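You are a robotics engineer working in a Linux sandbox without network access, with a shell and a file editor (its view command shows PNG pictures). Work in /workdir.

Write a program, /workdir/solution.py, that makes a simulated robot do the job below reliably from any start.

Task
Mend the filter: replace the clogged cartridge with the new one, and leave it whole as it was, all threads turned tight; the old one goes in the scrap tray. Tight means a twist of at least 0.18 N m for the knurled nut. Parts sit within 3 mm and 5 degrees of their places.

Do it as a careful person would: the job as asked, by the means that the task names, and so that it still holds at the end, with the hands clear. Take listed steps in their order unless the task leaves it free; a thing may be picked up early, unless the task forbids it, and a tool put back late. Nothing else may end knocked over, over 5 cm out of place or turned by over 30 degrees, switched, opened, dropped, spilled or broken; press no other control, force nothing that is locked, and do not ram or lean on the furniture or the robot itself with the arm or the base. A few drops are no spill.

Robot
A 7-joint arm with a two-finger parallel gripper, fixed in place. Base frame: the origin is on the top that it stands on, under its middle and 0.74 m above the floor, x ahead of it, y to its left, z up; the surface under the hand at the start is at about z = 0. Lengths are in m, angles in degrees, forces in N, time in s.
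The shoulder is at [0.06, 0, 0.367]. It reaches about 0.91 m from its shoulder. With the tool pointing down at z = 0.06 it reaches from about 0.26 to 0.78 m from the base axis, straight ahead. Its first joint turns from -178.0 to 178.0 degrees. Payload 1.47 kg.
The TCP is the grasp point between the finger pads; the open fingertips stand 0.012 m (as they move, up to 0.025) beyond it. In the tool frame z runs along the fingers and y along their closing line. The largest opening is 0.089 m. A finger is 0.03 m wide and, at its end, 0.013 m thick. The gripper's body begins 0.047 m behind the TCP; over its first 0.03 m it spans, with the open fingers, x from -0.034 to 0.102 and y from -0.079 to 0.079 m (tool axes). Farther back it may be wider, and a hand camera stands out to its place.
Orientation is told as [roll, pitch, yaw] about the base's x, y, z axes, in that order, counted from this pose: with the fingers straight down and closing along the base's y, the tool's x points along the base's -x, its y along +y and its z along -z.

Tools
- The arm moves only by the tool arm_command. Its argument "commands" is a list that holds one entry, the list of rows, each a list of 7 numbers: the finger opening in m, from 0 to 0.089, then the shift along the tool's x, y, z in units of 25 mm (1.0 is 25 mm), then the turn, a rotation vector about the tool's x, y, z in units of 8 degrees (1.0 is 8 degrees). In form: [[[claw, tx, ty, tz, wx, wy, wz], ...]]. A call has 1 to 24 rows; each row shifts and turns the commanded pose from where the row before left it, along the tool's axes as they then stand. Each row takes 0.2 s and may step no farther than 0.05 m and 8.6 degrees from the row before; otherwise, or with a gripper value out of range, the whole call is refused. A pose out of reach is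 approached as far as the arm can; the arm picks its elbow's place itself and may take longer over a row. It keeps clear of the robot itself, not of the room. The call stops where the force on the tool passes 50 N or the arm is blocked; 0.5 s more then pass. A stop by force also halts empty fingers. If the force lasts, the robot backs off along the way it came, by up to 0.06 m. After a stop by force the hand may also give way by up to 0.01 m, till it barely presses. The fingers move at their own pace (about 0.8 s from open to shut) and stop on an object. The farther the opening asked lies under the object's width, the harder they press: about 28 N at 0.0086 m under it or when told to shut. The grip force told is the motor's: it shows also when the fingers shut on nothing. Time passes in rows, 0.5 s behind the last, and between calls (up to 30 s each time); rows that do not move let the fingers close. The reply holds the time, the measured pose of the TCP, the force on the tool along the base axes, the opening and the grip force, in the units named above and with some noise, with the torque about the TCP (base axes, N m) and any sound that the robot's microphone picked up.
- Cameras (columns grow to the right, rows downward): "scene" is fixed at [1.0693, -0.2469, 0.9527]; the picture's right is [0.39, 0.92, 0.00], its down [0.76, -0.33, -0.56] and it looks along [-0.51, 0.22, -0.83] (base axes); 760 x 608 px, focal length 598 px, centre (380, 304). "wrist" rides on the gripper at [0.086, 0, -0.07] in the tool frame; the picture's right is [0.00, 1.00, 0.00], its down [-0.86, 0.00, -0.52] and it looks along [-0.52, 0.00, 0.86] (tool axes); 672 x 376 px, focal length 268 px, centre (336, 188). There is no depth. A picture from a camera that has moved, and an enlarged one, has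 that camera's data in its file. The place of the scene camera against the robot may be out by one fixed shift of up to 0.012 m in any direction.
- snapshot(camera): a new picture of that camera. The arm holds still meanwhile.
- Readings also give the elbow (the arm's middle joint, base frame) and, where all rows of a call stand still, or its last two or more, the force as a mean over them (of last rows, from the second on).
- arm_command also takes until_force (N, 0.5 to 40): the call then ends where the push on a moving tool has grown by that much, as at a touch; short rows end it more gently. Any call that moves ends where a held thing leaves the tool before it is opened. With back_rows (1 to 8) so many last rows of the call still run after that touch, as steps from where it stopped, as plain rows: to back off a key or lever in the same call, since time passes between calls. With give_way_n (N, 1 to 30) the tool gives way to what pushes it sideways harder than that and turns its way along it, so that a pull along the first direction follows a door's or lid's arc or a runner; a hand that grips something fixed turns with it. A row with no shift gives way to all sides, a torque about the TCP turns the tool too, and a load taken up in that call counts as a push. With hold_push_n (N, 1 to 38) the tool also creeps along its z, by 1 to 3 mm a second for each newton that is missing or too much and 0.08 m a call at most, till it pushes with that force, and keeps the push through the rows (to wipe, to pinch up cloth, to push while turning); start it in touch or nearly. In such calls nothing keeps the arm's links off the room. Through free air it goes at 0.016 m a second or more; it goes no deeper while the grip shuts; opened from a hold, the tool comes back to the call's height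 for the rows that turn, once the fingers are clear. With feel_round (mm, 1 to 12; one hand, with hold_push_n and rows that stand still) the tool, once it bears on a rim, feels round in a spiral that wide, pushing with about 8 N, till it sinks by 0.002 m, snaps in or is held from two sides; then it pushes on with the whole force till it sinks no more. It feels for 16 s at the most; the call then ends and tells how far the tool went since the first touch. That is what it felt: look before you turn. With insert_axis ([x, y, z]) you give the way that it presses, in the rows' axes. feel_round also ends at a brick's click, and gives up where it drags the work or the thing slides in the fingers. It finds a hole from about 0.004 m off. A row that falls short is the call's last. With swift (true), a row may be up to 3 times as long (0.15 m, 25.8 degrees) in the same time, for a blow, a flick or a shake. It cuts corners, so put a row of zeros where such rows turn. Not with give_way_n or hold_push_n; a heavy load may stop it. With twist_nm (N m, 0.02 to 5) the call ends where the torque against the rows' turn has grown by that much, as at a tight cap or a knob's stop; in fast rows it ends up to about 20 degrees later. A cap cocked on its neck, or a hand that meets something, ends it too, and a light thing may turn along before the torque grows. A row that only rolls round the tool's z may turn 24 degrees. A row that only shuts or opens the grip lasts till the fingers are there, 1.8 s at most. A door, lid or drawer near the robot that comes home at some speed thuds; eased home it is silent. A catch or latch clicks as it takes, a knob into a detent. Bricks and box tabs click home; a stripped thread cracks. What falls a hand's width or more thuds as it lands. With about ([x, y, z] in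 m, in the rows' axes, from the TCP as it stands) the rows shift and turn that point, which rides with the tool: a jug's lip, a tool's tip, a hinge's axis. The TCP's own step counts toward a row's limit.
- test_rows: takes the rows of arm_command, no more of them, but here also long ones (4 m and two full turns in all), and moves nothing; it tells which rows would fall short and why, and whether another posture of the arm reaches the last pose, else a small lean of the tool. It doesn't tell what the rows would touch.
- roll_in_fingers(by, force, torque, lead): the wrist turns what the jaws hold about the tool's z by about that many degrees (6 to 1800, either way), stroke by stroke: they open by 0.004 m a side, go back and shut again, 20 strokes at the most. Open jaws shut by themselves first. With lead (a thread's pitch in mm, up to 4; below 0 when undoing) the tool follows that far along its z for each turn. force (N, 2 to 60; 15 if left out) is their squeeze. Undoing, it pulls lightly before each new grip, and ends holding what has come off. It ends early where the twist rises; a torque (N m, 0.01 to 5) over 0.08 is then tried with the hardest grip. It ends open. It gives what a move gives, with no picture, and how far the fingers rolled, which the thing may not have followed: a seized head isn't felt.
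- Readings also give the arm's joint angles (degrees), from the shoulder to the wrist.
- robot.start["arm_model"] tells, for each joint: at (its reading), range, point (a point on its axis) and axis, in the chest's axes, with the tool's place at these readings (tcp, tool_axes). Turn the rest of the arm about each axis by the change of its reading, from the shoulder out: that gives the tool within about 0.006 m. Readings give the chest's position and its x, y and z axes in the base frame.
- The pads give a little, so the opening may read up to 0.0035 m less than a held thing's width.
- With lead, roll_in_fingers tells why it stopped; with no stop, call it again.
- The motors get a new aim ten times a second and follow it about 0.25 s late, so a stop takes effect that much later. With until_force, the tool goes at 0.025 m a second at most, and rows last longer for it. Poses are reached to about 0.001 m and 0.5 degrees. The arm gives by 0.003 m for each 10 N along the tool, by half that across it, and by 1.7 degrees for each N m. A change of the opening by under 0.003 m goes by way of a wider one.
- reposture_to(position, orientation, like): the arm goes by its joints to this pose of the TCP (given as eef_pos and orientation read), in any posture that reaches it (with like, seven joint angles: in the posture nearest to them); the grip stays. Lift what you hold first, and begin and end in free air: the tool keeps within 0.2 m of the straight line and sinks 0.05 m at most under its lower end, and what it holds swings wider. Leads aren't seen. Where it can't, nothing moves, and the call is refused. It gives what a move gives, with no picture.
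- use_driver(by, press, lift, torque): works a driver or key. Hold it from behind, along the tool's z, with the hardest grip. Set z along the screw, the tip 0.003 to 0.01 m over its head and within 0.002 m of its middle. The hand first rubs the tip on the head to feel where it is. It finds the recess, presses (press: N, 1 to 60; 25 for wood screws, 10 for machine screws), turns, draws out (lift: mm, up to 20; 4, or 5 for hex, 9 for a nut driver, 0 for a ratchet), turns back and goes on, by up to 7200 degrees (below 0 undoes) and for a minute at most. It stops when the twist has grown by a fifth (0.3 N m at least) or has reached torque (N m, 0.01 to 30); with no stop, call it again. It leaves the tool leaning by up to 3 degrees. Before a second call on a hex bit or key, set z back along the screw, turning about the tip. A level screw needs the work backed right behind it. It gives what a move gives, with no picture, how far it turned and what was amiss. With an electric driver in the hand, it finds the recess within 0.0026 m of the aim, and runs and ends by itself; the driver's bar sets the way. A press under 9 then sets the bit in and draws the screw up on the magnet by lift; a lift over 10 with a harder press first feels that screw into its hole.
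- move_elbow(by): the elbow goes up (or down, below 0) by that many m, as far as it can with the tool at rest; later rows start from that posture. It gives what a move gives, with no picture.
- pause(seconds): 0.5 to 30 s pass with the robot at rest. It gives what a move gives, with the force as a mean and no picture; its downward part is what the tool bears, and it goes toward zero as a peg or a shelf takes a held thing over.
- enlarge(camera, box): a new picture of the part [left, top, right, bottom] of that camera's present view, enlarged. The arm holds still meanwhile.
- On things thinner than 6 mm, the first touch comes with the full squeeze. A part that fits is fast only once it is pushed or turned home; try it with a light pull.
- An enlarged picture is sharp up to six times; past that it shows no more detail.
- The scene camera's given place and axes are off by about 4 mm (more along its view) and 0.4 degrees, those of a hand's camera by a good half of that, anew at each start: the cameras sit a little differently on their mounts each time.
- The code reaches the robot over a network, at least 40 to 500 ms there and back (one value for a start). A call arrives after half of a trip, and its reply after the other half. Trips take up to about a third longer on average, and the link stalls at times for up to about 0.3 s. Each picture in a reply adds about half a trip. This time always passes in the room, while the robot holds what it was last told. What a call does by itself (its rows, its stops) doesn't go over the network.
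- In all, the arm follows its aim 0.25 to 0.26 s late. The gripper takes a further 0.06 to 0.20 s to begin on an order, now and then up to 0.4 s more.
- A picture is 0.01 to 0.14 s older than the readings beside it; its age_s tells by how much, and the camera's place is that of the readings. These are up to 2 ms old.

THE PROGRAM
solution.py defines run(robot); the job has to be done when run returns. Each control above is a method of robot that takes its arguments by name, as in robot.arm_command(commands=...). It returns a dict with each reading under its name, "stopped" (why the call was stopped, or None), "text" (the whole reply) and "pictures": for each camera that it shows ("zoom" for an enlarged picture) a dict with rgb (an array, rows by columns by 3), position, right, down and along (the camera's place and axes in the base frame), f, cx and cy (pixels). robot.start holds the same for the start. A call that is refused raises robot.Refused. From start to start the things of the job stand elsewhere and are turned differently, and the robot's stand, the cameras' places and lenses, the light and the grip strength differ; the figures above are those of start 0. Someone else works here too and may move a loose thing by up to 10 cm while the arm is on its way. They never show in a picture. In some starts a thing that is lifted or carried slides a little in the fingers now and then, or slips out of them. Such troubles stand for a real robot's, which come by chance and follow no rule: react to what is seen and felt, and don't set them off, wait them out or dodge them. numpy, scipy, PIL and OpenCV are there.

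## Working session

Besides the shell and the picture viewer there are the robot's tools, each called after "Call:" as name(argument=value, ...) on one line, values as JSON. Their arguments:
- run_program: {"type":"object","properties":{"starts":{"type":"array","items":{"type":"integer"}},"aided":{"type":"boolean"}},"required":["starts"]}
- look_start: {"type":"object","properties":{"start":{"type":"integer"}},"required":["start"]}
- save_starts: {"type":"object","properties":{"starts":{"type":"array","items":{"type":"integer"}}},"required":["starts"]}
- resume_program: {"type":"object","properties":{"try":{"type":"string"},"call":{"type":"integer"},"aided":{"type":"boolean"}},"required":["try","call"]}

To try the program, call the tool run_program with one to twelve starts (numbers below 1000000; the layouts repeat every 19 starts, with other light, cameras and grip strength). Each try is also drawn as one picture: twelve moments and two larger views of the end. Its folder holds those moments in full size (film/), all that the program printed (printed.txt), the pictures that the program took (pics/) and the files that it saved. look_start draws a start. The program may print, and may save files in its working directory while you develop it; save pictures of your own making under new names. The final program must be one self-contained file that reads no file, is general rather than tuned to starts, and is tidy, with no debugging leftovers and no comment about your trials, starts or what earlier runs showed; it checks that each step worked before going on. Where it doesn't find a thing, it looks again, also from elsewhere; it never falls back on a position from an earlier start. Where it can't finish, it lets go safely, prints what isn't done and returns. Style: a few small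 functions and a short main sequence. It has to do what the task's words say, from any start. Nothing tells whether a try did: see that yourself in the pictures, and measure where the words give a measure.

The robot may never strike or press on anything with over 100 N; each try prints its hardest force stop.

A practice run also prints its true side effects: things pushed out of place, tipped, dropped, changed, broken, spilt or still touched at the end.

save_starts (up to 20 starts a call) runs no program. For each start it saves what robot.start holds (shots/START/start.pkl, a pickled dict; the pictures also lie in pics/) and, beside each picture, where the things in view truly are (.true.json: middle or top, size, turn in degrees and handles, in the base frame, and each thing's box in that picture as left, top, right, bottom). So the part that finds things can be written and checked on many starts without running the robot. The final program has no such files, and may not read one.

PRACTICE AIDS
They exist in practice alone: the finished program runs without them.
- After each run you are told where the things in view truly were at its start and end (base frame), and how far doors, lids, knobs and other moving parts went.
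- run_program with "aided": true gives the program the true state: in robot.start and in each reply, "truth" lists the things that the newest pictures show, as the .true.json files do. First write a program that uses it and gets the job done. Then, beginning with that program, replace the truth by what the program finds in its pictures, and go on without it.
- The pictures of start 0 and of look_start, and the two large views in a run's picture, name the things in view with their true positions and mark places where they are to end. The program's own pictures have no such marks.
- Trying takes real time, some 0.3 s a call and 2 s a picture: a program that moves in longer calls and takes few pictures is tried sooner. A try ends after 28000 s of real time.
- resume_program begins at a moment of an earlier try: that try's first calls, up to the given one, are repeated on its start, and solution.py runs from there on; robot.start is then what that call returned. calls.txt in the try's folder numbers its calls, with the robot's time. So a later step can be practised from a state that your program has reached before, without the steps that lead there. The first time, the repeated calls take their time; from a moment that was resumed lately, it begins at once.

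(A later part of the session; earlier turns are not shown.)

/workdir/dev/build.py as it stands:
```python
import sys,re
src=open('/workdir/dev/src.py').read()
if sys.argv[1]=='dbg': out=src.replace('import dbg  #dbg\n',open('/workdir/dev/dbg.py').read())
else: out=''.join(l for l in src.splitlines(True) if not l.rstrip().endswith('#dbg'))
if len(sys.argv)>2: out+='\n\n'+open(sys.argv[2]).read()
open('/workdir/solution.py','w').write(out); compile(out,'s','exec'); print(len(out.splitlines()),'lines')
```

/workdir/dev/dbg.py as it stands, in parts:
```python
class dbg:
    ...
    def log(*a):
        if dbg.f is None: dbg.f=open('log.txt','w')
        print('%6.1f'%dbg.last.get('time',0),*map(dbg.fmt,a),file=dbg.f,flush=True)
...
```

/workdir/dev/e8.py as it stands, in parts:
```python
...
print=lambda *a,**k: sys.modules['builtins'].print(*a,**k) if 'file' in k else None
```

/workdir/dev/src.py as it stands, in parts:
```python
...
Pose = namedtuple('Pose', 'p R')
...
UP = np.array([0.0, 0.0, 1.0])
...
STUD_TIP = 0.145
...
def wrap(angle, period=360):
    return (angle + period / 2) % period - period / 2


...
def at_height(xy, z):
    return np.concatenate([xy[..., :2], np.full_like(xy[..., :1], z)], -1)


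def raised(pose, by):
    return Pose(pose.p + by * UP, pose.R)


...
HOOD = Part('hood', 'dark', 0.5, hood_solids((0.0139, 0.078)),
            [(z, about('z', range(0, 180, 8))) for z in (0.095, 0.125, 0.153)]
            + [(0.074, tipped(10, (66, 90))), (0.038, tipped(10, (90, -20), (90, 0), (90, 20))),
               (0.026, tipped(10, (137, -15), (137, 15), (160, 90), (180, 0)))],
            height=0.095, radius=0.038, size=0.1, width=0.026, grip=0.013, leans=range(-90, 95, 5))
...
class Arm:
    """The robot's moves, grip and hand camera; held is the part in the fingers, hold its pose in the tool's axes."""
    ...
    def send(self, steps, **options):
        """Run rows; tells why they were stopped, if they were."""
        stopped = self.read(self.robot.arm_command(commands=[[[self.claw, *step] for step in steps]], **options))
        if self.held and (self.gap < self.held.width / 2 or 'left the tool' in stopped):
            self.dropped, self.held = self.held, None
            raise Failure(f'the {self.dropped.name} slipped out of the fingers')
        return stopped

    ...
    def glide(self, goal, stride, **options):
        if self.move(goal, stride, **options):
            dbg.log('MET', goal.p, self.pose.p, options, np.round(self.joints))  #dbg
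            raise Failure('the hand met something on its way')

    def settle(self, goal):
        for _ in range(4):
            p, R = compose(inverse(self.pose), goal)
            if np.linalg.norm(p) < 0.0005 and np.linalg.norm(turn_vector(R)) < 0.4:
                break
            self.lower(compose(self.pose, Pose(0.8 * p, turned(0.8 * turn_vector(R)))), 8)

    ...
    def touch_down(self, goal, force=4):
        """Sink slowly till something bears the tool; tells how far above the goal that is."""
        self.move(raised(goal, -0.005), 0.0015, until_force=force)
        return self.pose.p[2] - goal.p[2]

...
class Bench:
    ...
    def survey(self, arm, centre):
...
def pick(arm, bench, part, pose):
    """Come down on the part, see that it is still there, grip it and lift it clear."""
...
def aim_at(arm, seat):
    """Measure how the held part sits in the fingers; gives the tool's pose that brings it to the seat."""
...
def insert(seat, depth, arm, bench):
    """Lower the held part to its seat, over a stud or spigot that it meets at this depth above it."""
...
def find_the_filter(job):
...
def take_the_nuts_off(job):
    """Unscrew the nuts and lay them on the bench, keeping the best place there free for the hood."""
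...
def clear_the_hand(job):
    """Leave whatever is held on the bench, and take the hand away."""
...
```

```bash
cd /workdir; cat dev/e8.py; cat > dev/e12.py <<'E'
def run(robot):
    robot=dbg.wrap(robot); job=SimpleNamespace(arm=Arm(robot)); arm=job.arm
    find_the_filter(job); take_the_nuts_off(job); bench=job.bench
    rng=np.random.default_rng(1); seat=job.housing; depth=STUD_TIP+.008-seat.p[2]; out=[]
    try:
        bench.survey(arm,seat.p); pick(arm,bench,HOOD,seat); k=0
        for n in range(16):
            goal=aim_at(arm,seat); a=n*2.4; d=np.array([np.cos(a),np.sin(a),0])*.001
            goal=Pose(goal.p+d,goal.R)
            arm.settle(raised(goal,depth+.004)); left=arm.touch_down(goal,5); s='%d:%.1f'%(np.degrees(a)%360,left*1000)
            if .003<left<depth-.005:
                k+=1; t=dbg.last['time']; m=(0,2,4)[k%3]
                if m: arm.send([[0]*6]*5,hold_push_n=8,feel_round=m,insert_axis=(-UP@arm.pose.R).tolist()); left=arm.pose.p[2]-goal.p[2]; dbg.log(dbg.last['text'][:600])
                else: left=arm.touch_down(Pose(at_height(arm.pose.p,goal.p[2]),arm.pose.R),10)
                s+='>%s %.1f (%.0fs)'%('push' if not m else 'feel%d'%m,left*1000,dbg.last['time']-t)
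            out.append(s)
            arm.glide(Pose(at_height(arm.pose.p,goal.p[2]+depth+.008),arm.pose.R),.004)
        insert(seat,depth,arm,bench)
    except (Failure,Lost,robot.Refused) as e:
        out.append('FAILED %s'%e)
    print(' | '.join(out)); clear_the_hand(job)
E
python3 dev/build.py dbg dev/e12.py
```

```text
def run(robot):
    robot=dbg.wrap(robot); job=SimpleNamespace(arm=Arm(robot))
    def nuts(job):
        for k,stud in enumerate(studs_of(job.housing)):
            dbg.drops['nut']=0
            job.nuts[k]=put_in(job,NUT,job.nuts[k],facing(stud,NUT_SEAT+THREAD_LENGTH),STUD_TIP+NUT.height,twin=job.nuts[1-k]); job.arm.withdraw()
    plan=[(find_the_filter,{}),(take_the_nuts_off,{'nut':(.5,2)}),(take_the_hood_off,{'hood':(.4,1)}),(scrap_the_clogged_cartridge,{'clogged':(.4,1)}),
          (put_the_new_cartridge_in,{'new':(.4,1)}),(put_the_hood_on,{'hood':(.4,1)}),(nuts,{'nut':(.3,1)})]
    for step,drop in plan:
        dbg.DROP=drop; dbg.drops.clear(); dbg.log('=====',step.__name__)
        try: step(job)
        except (Failure,Lost,robot.Refused) as e:
            dbg.trace(); dbg.log('FAILED',step.__name__,e); sys.stdout.write('FAILED %s %s\n'%(step.__name__,e)); clear_the_hand(job)
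            return
    sys.stdout.write('OK drops\n')
import sys
print=lambda *a,**k: sys.modules['builtins'].print(*a,**k) if 'file' in k else None
1314 lines
```

Call:
run_program(starts=[95,98,87,72,90,91], aided=true)

```text
start 95: the program ran to its end; ended at 998 s after 330 calls; force stops 0; side effects: none; picture: runs/041_start95/film.png
truly, at the start (base frame, m): new cartridge middle [0.699, -0.058, 0.035], turned -28.0 degrees; filter hood middle [0.55, 0.02, 0.09], turned 0.0 degrees; knurled nut middle [0.486, 0.02, 0.133], turned 0.0 degrees; knurled nut middle [0.614, 0.02, 0.133], turned 0.0 degrees; clogged cartridge middle [0.55, 0.02, 0.065], turned 0.0 degrees; scrap tray top [0.847, -0.001, 0.004], turned 15.0 degrees
truly, at the end (base frame, m): new cartridge middle [0.699, -0.058, 0.035], turned -28.0 degrees; filter hood middle [0.551, 0.021, 0.09], turned 0.0 degrees; knurled nut middle [0.517, 0.205, 0.008], turned 66.0 degrees; knurled nut middle [0.708, 0.084, 0.008], turned -124.0 degrees; clogged cartridge middle [0.55, 0.02, 0.065], turned 0.0 degrees; scrap tray top [0.847, -0.001, 0.004], turned 15.0 degrees; scrap tray middle [0.847, -0.001, 0.018], turned 15.0 degrees
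0:0.3 | 137:12.6>feel2 -1.7 (5s) | 275:-1.1 | 52:8.5>feel4 -1.3 (6s) | 190:6.2>push 5.1 (2s) | 327:7.1>feel2 -1.2 (18s) | 105:26.5 | 242:-0.9 | 20:8.0>feel4 -1.6 (5s) | 157:-1.1 | 295:8.3>push 7.8 (2s) | 72:28.9 | 210:-1.6 | 347:8.5>feel2 -1.1 (5s) | 125:8.4>feel4 -0.8 (6s) | 262:8.0>push 6.2 (2s)

start 98: the program ran to its end; ended at 965 s after 332 calls; force stops 0; side effects: none; picture: runs/041_start98/film.png
truly, at the start (base frame, m): new cartridge middle [0.303, 0.066, 0.035], turned 38.0 degrees; filter hood middle [0.45, 0.02, 0.09], turned 0.0 degrees; knurled nut middle [0.386, 0.02, 0.133], turned 0.0 degrees; knurled nut middle [0.514, 0.02, 0.133], turned 0.0 degrees; clogged cartridge middle [0.45, 0.02, 0.065], turned 0.0 degrees; scrap tray top [0.635, 0.057, 0.004], turned 0.0 degrees
truly, at the end (base frame, m): new cartridge middle [0.303, 0.066, 0.035], turned 38.0 degrees; filter hood middle [0.451, 0.019, 0.09], turned 0.0 degrees; knurled nut middle [0.612, 0.18, 0.008], turned 24.0 degrees; knurled nut middle [0.528, 0.132, 0.008], turned -131.0 degrees; clogged cartridge middle [0.45, 0.02, 0.065], turned 0.0 degrees; scrap tray top [0.635, 0.057, 0.004], turned 0.0 degrees; scrap tray middle [0.635, 0.057, 0.018], turned 0.0 degrees; leaflet middle [0.274, 0.371, 0.133], turned 4.0 degrees
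0:9.0>feel2 -0.2 (4s) | 137:8.7>feel4 -0.6 (4s) | 275:-0.5 | 52:8.7>push 8.4 (2s) | 190:0.1 | 327:-0.1 | 105:-0.3 | 242:0.1 | 20:8.9>feel2 -0.3 (4s) | 157:-0.1 | 295:8.1>feel4 -1.0 (4s) | 72:8.8>push 8.8 (2s) | 210:8.6>feel2 -0.6 (18s) | 347:28.8 | 125:8.9>feel4 -0.3 (4s) | 262:9.0>push -0.4 (3s)

start 87: the program ran to its end; ended at 968 s after 343 calls; force stops 0; side effects: none; picture: runs/041_start87/film.png
truly, at the start (base frame, m): new cartridge middle [0.231, 0.296, 0.035], turned -49.0 degrees; filter hood middle [0.375, 0.403, 0.09], turned 45.0 degrees; knurled nut middle [0.329, 0.358, 0.133], turned 45.0 degrees; knurled nut middle [0.42, 0.448, 0.133], turned 45.0 degrees; clogged cartridge middle [0.375, 0.403, 0.065], turned 45.0 degrees; scrap tray top [0.53, 0.601, 0.004], turned 18.0 degrees
truly, at the end (base frame, m): new cartridge middle [0.231, 0.296, 0.035], turned -49.0 degrees; filter hood middle [0.374, 0.404, 0.09], turned 45.0 degrees; knurled nut middle [0.348, 0.254, 0.008], turned -166.0 degrees; knurled nut middle [0.371, 0.551, 0.008], turned -118.0 degrees; clogged cartridge middle [0.375, 0.403, 0.065], turned 45.0 degrees; scrap tray top [0.53, 0.601, 0.004], turned 18.0 degrees; scrap tray middle [0.53, 0.601, 0.018], turned 18.0 degrees; leaflet middle [0.036, 0.474, 0.133], turned 31.0 degrees
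944 INSERT hood 0.0084
0:0.5 | 137:8.9>feel2 -0.3 (6s) | 275:-0.3 | 52:-0.2 | 190:8.0>feel4 -1.0 (18s) | 327:8.5>push -0.6 (3s) | 105:9.0>feel2 -0.1 (5s) | 242:0.0 | 20:9.1>feel4 -0.4 (3s) | 157:28.3 | 295:8.7>push 8.7 (2s) | 72:-0.4 | 210:-0.3 | 347:-0.4 | 125:-0.2 | 262:-0.3

start 72: the program ran to its end; ended at 913 s after 323 calls; force stops 0; side effects: none; picture: runs/041_start72/film.png
truly, at the start (base frame, m): new cartridge middle [0.395, -0.567, 0.035], turned -10.0 degrees; filter hood middle [0.375, -0.403, 0.09], turned 135.0 degrees; knurled nut middle [0.42, -0.448, 0.133], turned 135.0 degrees; knurled nut middle [0.329, -0.358, 0.133], turned 135.0 degrees; clogged cartridge middle [0.375, -0.403, 0.065], turned 135.0 degrees; scrap tray top [0.125, -0.324, 0.004], turned 145.0 degrees
truly, at the end (base frame, m): new cartridge middle [0.395, -0.567, 0.035], turned -10.0 degrees; filter hood middle [0.375, -0.403, 0.09], turned 135.0 degrees; knurled nut middle [0.481, -0.518, 0.008], turned 55.0 degrees; knurled nut middle [0.217, -0.419, 0.008], turned 16.0 degrees; clogged cartridge middle [0.374, -0.403, 0.065], turned 135.0 degrees; scrap tray top [0.125, -0.324, 0.004], turned 145.0 degrees; scrap tray middle [0.125, -0.324, 0.018], turned 145.0 degrees
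0:-0.1 | 137:7.6>feel2 -0.3 (18s) | 275:8.5>feel4 -0.8 (6s) | 52:-0.1 | 190:-0.4 | 327:9.0>push -0.3 (3s) | 105:-0.5 | 242:12.0>feel2 5.8 (5s) | 20:8.8>feel4 -0.5 (4s) | 157:8.6>push -0.5 (3s) | 295:-0.3 | 72:-0.2 | 210:8.5>feel2 -0.7 (3s) | 347:8.8>feel4 -0.7 (3s) | 125:0.0 | 262:8.7>push 9.0 (2s)

start 90: the program ran to its end; ended at 1064 s after 316 calls; force stops 0; side effects: none; picture: runs/041_start90/film.png
truly, at the start (base frame, m): new cartridge middle [0.128, -0.196, 0.035], turned 133.0 degrees; filter hood middle [0.297, -0.269, 0.09], turned -45.0 degrees; knurled nut middle [0.252, -0.223, 0.133], turned -45.0 degrees; knurled nut middle [0.342, -0.314, 0.133], turned -45.0 degrees; clogged cartridge middle [0.297, -0.269, 0.065], turned -45.0 degrees; scrap tray top [0.423, -0.436, 0.004], turned -29.0 degrees; leaflet middle [0.284, 0.192, 0.133], turned -54.0 degrees
truly, at the end (base frame, m): new cartridge middle [0.128, -0.196, 0.035], turned 133.0 degrees; filter hood middle [0.296, -0.269, 0.09], turned -45.0 degrees; knurled nut middle [0.397, -0.132, 0.008], turned -32.0 degrees; knurled nut middle [0.541, -0.36, 0.008], turned 158.0 degrees; clogged cartridge middle [0.297, -0.269, 0.065], turned -45.0 degrees; scrap tray top [0.423, -0.436, 0.004], turned -29.0 degrees; scrap tray middle [0.423, -0.436, 0.018], turned -29.0 degrees
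0:0.0 | 137:0.1 | 275:-0.3 | 52:-0.3 | 190:8.2>feel2 -0.4 (5s) | 327:-0.3 | 105:-0.1 | 242:0.2 | 20:-0.0 | 157:-0.5 | 295:0.3 | 72:8.6>feel4 -0.9 (18s) | 210:0.0 | 347:0.2 | 125:0.1 | 262:-0.1

start 91: the program ran to its end; ended at 917 s after 321 calls; force stops 0; side effects: none; picture: runs/041_start91/film.png
truly, at the start (base frame, m): new cartridge middle [0.395, -0.567, 0.035], turned -10.0 degrees; filter hood middle [0.375, -0.403, 0.09], turned 135.0 degrees; knurled nut middle [0.42, -0.448, 0.133], turned 135.0 degrees; knurled nut middle [0.329, -0.358, 0.133], turned 135.0 degrees; clogged cartridge middle [0.375, -0.403, 0.065], turned 135.0 degrees; scrap tray top [0.125, -0.324, 0.004], turned 145.0 degrees; scrap tray middle [0.125, -0.324, 0.018], turned 145.0 degrees
truly, at the end (base frame, m): new cartridge middle [0.395, -0.567, 0.035], turned -10.0 degrees; filter hood middle [0.374, -0.404, 0.09], turned 135.0 degrees; knurled nut middle [0.479, -0.515, 0.008], turned 56.0 degrees; knurled nut middle [0.216, -0.433, 0.008], turned -14.0 degrees; clogged cartridge middle [0.375, -0.404, 0.065], turned 136.0 degrees; scrap tray top [0.125, -0.324, 0.004], turned 145.0 degrees; scrap tray middle [0.125, -0.324, 0.018], turned 145.0 degrees; leaflet middle [0.312, -0.811, 0.133], turned 134.0 degrees
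0:8.7>feel2 -0.3 (3s) | 137:-0.5 | 275:-0.2 | 52:8.4>feel4 -0.8 (4s) | 190:8.7>push 8.7 (2s) | 327:28.1 | 105:-0.7 | 242:28.5 | 20:-0.5 | 157:-0.1 | 295:28.0 | 72:-0.3 | 210:16.2>feel2 2.0 (10s) | 347:28.7 | 125:-0.4 | 262:8.7>feel4 2.6 (5s)
```

```bash
cd /workdir && wc -l dev/src.py && sed -n 1,420p dev/src.py
```

```text
1205 dev/src.py
"""Swap the cartridge of the bench filter: nuts off, hood off, old one out, new one in, hood on, nuts tight.

Lengths are in m, angles in degrees. A part's pose is the middle of its top face and its axes: z leads
out of the top, and the fingers close along y. A grasp's lean is the angle between the fingers and that z.
"""
from collections import namedtuple
from contextlib import suppress
from functools import partial
from itertools import chain, product
from operator import itemgetter
from types import SimpleNamespace

import cv2
import numpy as np
from scipy.optimize import least_squares
from scipy.spatial import ConvexHull
from scipy.spatial.transform import Rotation

Pose = namedtuple('Pose', 'p R')
Solid = namedtuple('Solid', 'points tangents normals')
Part = namedtuple('Part', 'name colour contrast solids rests height radius size width grip leans rocks aside twist',
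                  defaults=[(15, 0), 0, 0])

UP = np.array([0.0, 0.0, 1.0])
DOWN = np.diag([-1.0, 1.0, -1.0])
SHOULDER = np.array([0.06, 0.0])
SHOULDER_HEIGHT = 0.367
UPPER_ARM, FOREARM = 0.298, 0.351
WRIST_REACH = (0.139, 0.624)
WIDE_OPEN = 0.089
PLAY = 0.011
HAND = np.array([(x, y, -0.047) for x in (-0.034, 0, 0.034) for y in np.linspace(-0.079, 0.079, 7)]
                + [(x, y, -0.047) for x in (0.07, 0.102) for y in (-0.025, 0, 0.025)]
                + [(0.058 * np.cos(a), 0.058 * np.sin(a), z) for a in np.radians(range(0, 360, 30))
                   for z in (-0.08, -0.13, -0.18, -0.24)])
TURNS = np.arange(-110, 111, 10)
CELL = 0.003
GRID = np.stack(np.meshgrid(*[np.arange(-0.96, 0.96, CELL)] * 2), -1)
STAND = np.all(abs(GRID - (0, 0.04)) < (0.16, 0.2), -1)

TRAY_SIZE = (0.125, 0.16)
FILTER_RADIUS = 0.095
STUD_OFFSET = 0.064
STUD_TIP = 0.145
SPIGOT_TIP = 0.042
CARTRIDGE_SEAT = 0.1
HOOD_SEAT = 0.125
NUT_SEAT = 0.141
THREAD_LENGTH = 0.006
PITCH = 0.001
TIGHT = 0.3
TRIES = 14
import dbg  #dbg


class Failure(Exception):
    """A step did not work; it may be worth another try."""


class OutOfReach(Failure):
    """The arm fell short of its goal."""


class Lost(Exception):
    """A thing is not to be seen from anywhere."""


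# ---------------------------------------------------------------- geometry

def about(axis, angle):
    return turned(np.multiply.outer(angle, np.eye(3)['xyz'.index(axis)]))


def turned(vector):
    return Rotation.from_rotvec(vector.reshape(-1, 3), degrees=True).as_matrix().reshape(*vector.shape, 3)


def turn_vector(R):
    return Rotation.from_matrix(R).as_rotvec(degrees=True)


def wrap(angle, period=360):
    return (angle + period / 2) % period - period / 2


def heading(v):
    return np.degrees(np.arctan2(v[..., 1], v[..., 0]))


def distance(a, b):
    return np.linalg.norm(a[..., :2] - b[..., :2], axis=-1)


def unit(v):
    return v / np.linalg.norm(v, axis=-1, keepdims=True)


def angle_about(axis, a, b):
    return np.degrees(np.arctan2((np.cross(a, b) * axis).sum(-1), (a * b).sum(-1)))


def at_height(xy, z):
    return np.concatenate([xy[..., :2], np.full_like(xy[..., :1], z)], -1)


def raised(pose, by):
    return Pose(pose.p + by * UP, pose.R)


def compose(a, b):
    return Pose(a.p + a.R @ b.p, a.R @ b.R)


def inverse(pose):
    return Pose(-pose.p @ pose.R, pose.R.T)


def facing(xy, z, turn=0):
    """An upright pose; at turn 0 the wrist is in the middle of its range, with the camera outward."""
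    return Pose(at_height(xy, z), about('z', heading(xy[..., :2] - SHOULDER) + 180 + turn))


def turn_of(pose):
    return wrap(heading(pose.R[..., 1]) - heading(pose.p[..., :2] - SHOULDER) + 90)


def tilt_of(pose):
    return np.degrees(np.arccos(np.clip(pose.R[2, 2], -1, 1)))


# ---------------------------------------------------------------- the parts

def ring(radius, count):
    return radius * about('z', np.linspace(0, 360, count, endpoint=False))[..., 0]


def prism(corners, top, bottom, covered=None):
    """The edges of an upright prism; an edge on the covered level shows only from the side of its normal."""
    rim = np.concatenate([np.linspace(a, b, 1 + int(distance(a, b) / 0.0024), endpoint=False)
                          for a, b in zip(corners, np.roll(corners, -1, 0))])
    points = np.r_[at_height(rim, top), at_height(rim, bottom)]
    tangents = np.tile(at_height(np.roll(rim, -1, 0) - np.roll(rim, 1, 0), 0), (2, 1))
    return Solid(points, tangents, np.cross(tangents, UP) * (points[:, 2:] == covered))


def disc(radius, top, bottom, covered=None):
    return prism(ring(radius, int(radius / 0.0003)), top, bottom, covered)


def tipped(step, *ways):
    """The attitudes of a part that is tipped over in any direction; each way is a tilt and a roll about its axis."""
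    return [about('z', yaw) @ about('y', tilt) @ about('z', roll) for yaw in range(0, 360, step) for tilt, roll in ways]


def hood_solids(bar):
    corners = np.array([(1, 1), (-1, 1), (-1, -1), (1, -1)]) * bar
    return [disc(0.0384, 0, -0.0087), prism(corners, 0, -0.008), disc(0.013, 0.0235, 0)]


# rests: the heights and attitudes in which a part may be found; rocks: from how far it falls back
# to standing upright, and to lying; aside and twist: how the hand is shifted and rolled from the plain grasp.
NUT = Part('nut', 'brass', 0.045, [disc(0.0137, -0.0004, -0.0102), disc(0.0078, -0.0102, -0.0157)],
           [(z, [np.eye(3)]) for z in (0.014, 0.022, 0.144, 0.155)] + [(0.014, tipped(30, (90, 0)))],
           height=0.016, radius=0.014, size=0.035, width=0.028, grip=-0.004, leans=range(-180, 180, 5), rocks=(55, 12))
NUT_BY_EDGE = NUT._replace(leans=(0, 90, -90, 180), aside=0.011)
NUT_BY_FACES = NUT._replace(width=0.016, grip=-0.015, leans=(90, -90), rocks=(0, 0), twist=90)
NEW = Part('new cartridge', 'dark', 0.5, [disc(0.0249, 0, -0.008, -0.008), disc(0.0249, -0.062, -0.07, -0.062)],
           [(z, [np.eye(3)]) for z in (0.072, 0.104)]
           + [(0.026, tipped(12, (90, 0))), (0.054, tipped(20, (62, 0), (90, 0)))],
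           height=0.07, radius=0.025, size=0.07, width=0.05, grip=-0.011, leans=range(-90, 95, 5))
OLD = NEW._replace(name='clogged cartridge')
HOOD = Part('hood', 'dark', 0.5, hood_solids((0.0139, 0.078)),
            [(z, about('z', range(0, 180, 8))) for z in (0.095, 0.125, 0.153)]
            + [(0.074, tipped(10, (66, 90))), (0.038, tipped(10, (90, -20), (90, 0), (90, 20))),
               (0.026, tipped(10, (137, -15), (137, 15), (160, 90), (180, 0)))],
            height=0.095, radius=0.038, size=0.1, width=0.026, grip=0.013, leans=range(-90, 95, 5))
HOOD_ACROSS_BAR = HOOD._replace(solids=hood_solids((0.078, 0.0139)))
HOOD_BY_GLASS = HOOD._replace(width=0.076, grip=-0.055, leans=[*range(-180, -70, 5), *range(75, 180, 5)])


def studs_of(housing):
    """Where the tops of the two nuts belong."""
    return [at_height(housing.p + side * STUD_OFFSET * housing.R[:, 1], NUT_SEAT) for side in (1, -1)]


def cartridge_seat(housing):
    """Where the cartridge belongs, turned so that the fingers pass between the studs."""
    return facing(housing.p, CARTRIDGE_SEAT, wrap(turn_of(housing) + 90, 180))


def middle_of(part, pose):
    return pose.p - part.height / 2 * pose.R[:, 2]


def depth_of(part, R):
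    """How far the part reaches below the middle of its top face in this attitude."""
    return part.height * np.maximum(0, R[..., 2, 2]) + part.radius * np.hypot(R[..., 0, 2], R[..., 1, 2])


def is_on_bench(part, pose):
    return pose.p[2] - depth_of(part, pose.R) < 0.026


def squared(part, pose, within):
    """The pose made exactly upright, lying or upside down if it is so within this angle, and not under the bench."""
    excess, axis = wrap(tilt_of(pose), 90), about('z', heading(pose.R[:, 2]))[:, 1]
    R = turned(-excess * axis) @ pose.R if abs(excess) < within else pose.R
    top = middle_of(part, pose) + part.height / 2 * R[:, 2]
    return Pose(at_height(top, max(top[2], depth_of(part, R))), R)


def grasp_of(part, pose, lean=0):
    """The tool's pose that holds the part, leaning about the closing line, with the fingertips off the ground."""
    R = pose.R @ about('y', lean) @ DOWN @ about('z', part.twist)
    pad = pose.p + (part.grip + 0.007 * abs(np.sin(np.radians(lean))))[..., None] * pose.R[..., 2]
    lowest = pose.p[..., 2] - depth_of(part, pose.R) + 0.002 + 0.008 * abs(R[..., 2, 2]) + 0.015 * abs(R[..., 2, 0])
    lift = np.maximum(lowest - pad[..., 2], 0)[..., None]
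    return Pose(pad + lift * (UP - 0.7 * R[..., 2, 2:] * at_height(R[..., 2], 0)) + R @ [part.aside, 0, -0.016], R)


# ---------------------------------------------------------------- pictures

class View:
    """One picture: its camera and its colour channels, which are NaN where the hand is in the way."""

    def __init__(self, picture, white=None, mount=np.zeros(6)):
        rgb = picture['rgb'].astype('f4')
        self.rgb = picture['rgb']  #dbg
        if white is None:
            middle = rgb[:len(rgb) * 2 // 3, rgb.shape[1] // 3:-rgb.shape[1] // 3]
            white = np.median(middle[middle.sum(2) >= np.percentile(middle.sum(2), 65)], 0)
        r, g, b = (rgb / white / 3).transpose(2, 0, 1).copy()
        total = r + g + b + 0.05
        self.white = white
        self.colour = dict(dark=-np.log(3 * np.max([r, g, b], 0) + 0.05), brass=np.clip((g - b) / total, 0, 0.1),
                           red=(r - 2 * g + b) / total, blue=(b - r) / total)
        self.f = picture['f']
        self.centre = np.array([picture['cx'], picture['cy']]) - 0.5
        axes = np.array([picture['right'], picture['down'], picture['along']]).T
        self.told = Pose(np.array(picture['position']), turned(turn_vector(axes)))
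        self.remount(mount)

    def remount(self, mount):
        self.p, self.R = compose(self.told, Pose(mount[:3], turned(mount[3:])))
        return self

    def project(self, points):
        d = (points - self.p) @ self.R
        return self.centre + self.f * d[..., :2] / np.maximum(d[..., 2:], 1e-4)

    def scale(self, point):
        return self.f / np.linalg.norm(point - self.p)

    def hide(self, points):
        for image in self.colour.values():
            cv2.fillConvexPoly(image, cv2.convexHull(np.clip(self.project(points), -3e4, 3e4).astype('i4')), np.nan)

    def plan(self, image, z):
        """The image as seen from above on the level z."""
        return sample(image.astype('f4'), self.project(at_height(GRID, z)))

    def surfaces(self):
        """Which pixels show plain bench top, and which show something low: floor, tray, hose or nut."""
        dark, brass, red, blue = (blurred(image, 1) for image in self.colour.values())
        tinted = (brass > 0.025) | (red > 0.06) | (blue > 0.12)
        return ~tinted & (dark < 0.9) & (np.hypot(*np.gradient(dark)) < 0.035), tinted


def sample(image, uv):
    return cv2.remap(image, uv.astype('f4'), None, cv2.INTER_LINEAR, borderValue=np.nan)


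def blurred(image, pixels):
    return cv2.GaussianBlur(image, (0, 0), max(0.7, pixels))


def outline(view, part, pose):
    """The points that bound the part in the view, in its own axes, and the outward direction in the picture."""
    def pixels(points):
        return view.project(pose.p + points @ pose.R.T)

    points, tangents, normals = (np.concatenate(field) for field in zip(*part.solids))
    along = pixels(points + 0.01 * tangents) - pixels(points)
    across = along[:, ::-1] * [-1, 1] / np.linalg.norm(along, axis=1)[:, None]
    hulls = [ConvexHull(pixels(solid.points)).equations for solid in part.solids]
    probes = pixels(points) + np.multiply.outer([-1, 1], across) * 0.0001 * view.scale(pose.p)
    behind, ahead = np.any([(probes @ hull[:, :2].T + hull[:, 2]).max(2) < 0 for hull in hulls], 0)
    keep = (behind != ahead) & ((((view.p - pose.p) @ pose.R - points) * normals).sum(1) >= 0)
    return points[keep], np.where(behind[:, None], across, -across)[keep]


def standing_out(view, part, spots, R):
    """By how much most of the part's outline stands out, if it is at each of the spots in the attitude R."""
    middle = spots.mean(0)
    points, outward = outline(view, part, Pose(middle, R))
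    some = np.linspace(0, len(points) - 1, 32).astype(int)
    uv, step = view.project(spots[:, None] + points[some] @ R.T), outward[some] * 0.004 * view.scale(middle)
    image = view.colour[part.colour]
    return np.sort(np.nan_to_num(sample(image, uv - step) - sample(image, uv + step)), 1)[:, 5:19].mean(1)


def search(views, part, spots, ways):
    """The poses in which the part seems to rest on these spots in one of these ways, the likeliest first."""
    def best_two(scores):
        return np.sort(np.nan_to_num(scores), 0)[-2:].mean(0)

    found, probes = [], ring(0.7 * part.radius, 5)
    tiles = np.floor(spots / 0.15) @ [1, 100] * (np.ptp(spots, axis=0).max() > 0.15)
    for tile, (z, attitudes) in product(np.unique(tiles), ways):
        tops = at_height(spots[tiles == tile], z)
        shades = [sample(view.colour[part.colour], view.project(tops[:, None] + probes)) for view in views]
        tops = tops[best_two(np.fmax.reduce(shades, 2)) > part.contrast]
        for R in attitudes if len(tops) else []:
            scores = best_two([standing_out(view, part, tops, R) for view in views])
            found += [(scores[i], Pose(tops[i], R)) for i in np.flatnonzero(scores > 0.4 * part.contrast)]
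    found.sort(key=lambda hit: -hit[0])
    dbg.hits(found)  #dbg
    return [pose for _, pose in found]


def distinct(poses, same, count):
    kept = []
    for pose in poses:
        if len(kept) < count and not any(same(pose, other) for other in kept):
            kept.append(pose)
    return kept


def edges(view, part, pose, reach):
    """The outline's points that have an edge within reach, its pixel and direction, and how many were in view."""
    points, across = outline(view, part, pose)
    uv, reach = view.project(pose.p + points @ pose.R.T), max(2, reach * view.scale(pose.p))
    steps = np.linspace(-reach, reach, 41)
    shades = sample(blurred(view.colour[part.colour], reach / 12), uv[:, None] + across[:, None] * steps[:, None])
    fall = np.nan_to_num(-np.gradient(shades, axis=1))
    k = fall[:, 1:-1].argmax(1) + 1
    a, b, c = (fall[np.arange(len(k)), k + d] for d in (-1, 0, 1))
    shift = steps[k] + (steps[1] - steps[0]) * 0.5 * (a - c) / np.minimum(a - 2 * b + c, -1e-9)
    sharp = (b > a) & (b > c) & (b > max(0.2 * np.percentile(b, 75), 0.015 * part.contrast))
    shown = max(np.isfinite(shades[:, 20]).sum(), 0.6 * len(points))
    return points[sharp], (uv + across * shift[:, None])[sharp], across[sharp], shown


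def fit(views, part, guess, spread):
    """Move the part's outline onto the pictures' edges; gives the share of the outline that fits, and the pose.

    spread is how far the pose may stray from the guess: three shifts and three turns in the part's axes.
    """
    def placed(x):
        return compose(guess, Pose(x[:3], turned(x[3:])))

    def miss(x):
        p, R = placed(x)
        return np.concatenate([((view.project(p + points @ R.T) - goal) * across).sum(1) / view.scale(p)
                               for view, (points, goal, across, _) in zip(views, found)])

    x, spread = np.zeros(6), np.maximum(spread, 1e-6)
    for reach in (0.007, 0.005, 0.003, 0.002, 0.0012):
        found = [edges(view, part, placed(x), reach) for view in views]
        x = least_squares(lambda x: np.r_[np.arcsinh(miss(x) * 3 / reach), x / spread], x,
                          x_scale=spread, ftol=1e-4).x
    return np.sum(abs(miss(x)) < 0.0006) / sum(shown for *_, shown in found), placed(x)


def best_fit(views, part, guesses, spread):
    share, pose = max((fit(views, part, guess, spread) for guess in guesses), key=itemgetter(0))
    dbg.fit(views, part, guesses[0], pose, share)  #dbg
    return share, pose


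def is_clogged(view, pose):
    """Whether the cartridge's pleats are brown."""
    points = pose.p + disc(0.023, -0.025, -0.045).points @ pose.R.T
    nearest = points[np.argsort(np.linalg.norm(points - view.p, axis=1))[:40]]
    dbg.log('  pleats', np.nanmedian(sample(view.colour['blue'], view.project(nearest)[None])))  #dbg
    return np.nanmedian(sample(view.colour['blue'], view.project(nearest)[None])) < -0.15


def shows_collar(view, pose):
    """Whether the nut's upper face bears the collar, which belongs underneath."""
    rings = np.stack([ring(radius, 36) for radius in np.linspace(0.0065, 0.012, 12)], 1)
    shades = sample(view.colour['dark'], view.project(pose.p + rings @ pose.R.T))
    steps = np.ptp(shades, axis=1)
    return np.sum(steps > 0.35) > 0.4 * np.isfinite(steps).sum()


def recognise(views, part, guess):
    """The part's pose in close views of the place where it is thought to be, or None."""
    spread = [0.008, 0.008, 0.008, 10, 10, 10]
    share, pose = best_fit(views, part, [guess], spread)
    if share < 0.85:
        ways = [way for way in part.rests if abs(way[0] - guess.p[2]) < 0.045]
        starts = distinct(search(views, part, GRID[distance(GRID, guess.p) < 0.02], ways),
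                          lambda a, b: np.array_equal(a.R, b.R) and a.p[2] == b.p[2], 7)
        upright = Pose(at_height(middle_of(part, guess), part.height), np.eye(3))
        share, pose = best_fit(views, part, [guess, upright, *starts], spread)
    if share < 0.5 or ('cartridge' in part.name and any(is_clogged(view, pose) for view in views) != (part is OLD)):
        return None
    if part is NUT and tilt_of(pose) < 50 and sum(shows_collar(view, pose) for view in views) >= 2:
        flipped = compose(pose, Pose(-0.0105 * UP, DOWN))
        pose = best_fit(views, part, [flipped], [0.003, 0.003, 0.003, 3, 3, 0])[1]
    return squared(part, pose, 10)


# ---------------------------------------------------------------- the arm

def polar(tool):
    """The tool's pose as azimuth, radius, height, tilt and turn of the wrist."""
    azimuth = heading(tool.p[:2] - SHOULDER)
    R = about('z', -azimuth - 180) @ tool.R @ DOWN
    tilt = np.degrees(np.cross(UP, R[:, 2]) / np.sinc(np.arccos(min(1, R[2, 2])) / np.pi))
    return np.array([azimuth, distance(tool.p, SHOULDER), tool.p[2], *tilt, heading((turned(-tilt) @ R)[:, 0])])


def from_polar(c):
    round_base = about('z', c[0])
    return Pose(at_height(SHOULDER, c[2]) + round_base[:, 0] * c[1],
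                round_base @ about('z', 180) @ turned(c[3:6]) @ about('z', c[6]) @ DOWN)
```

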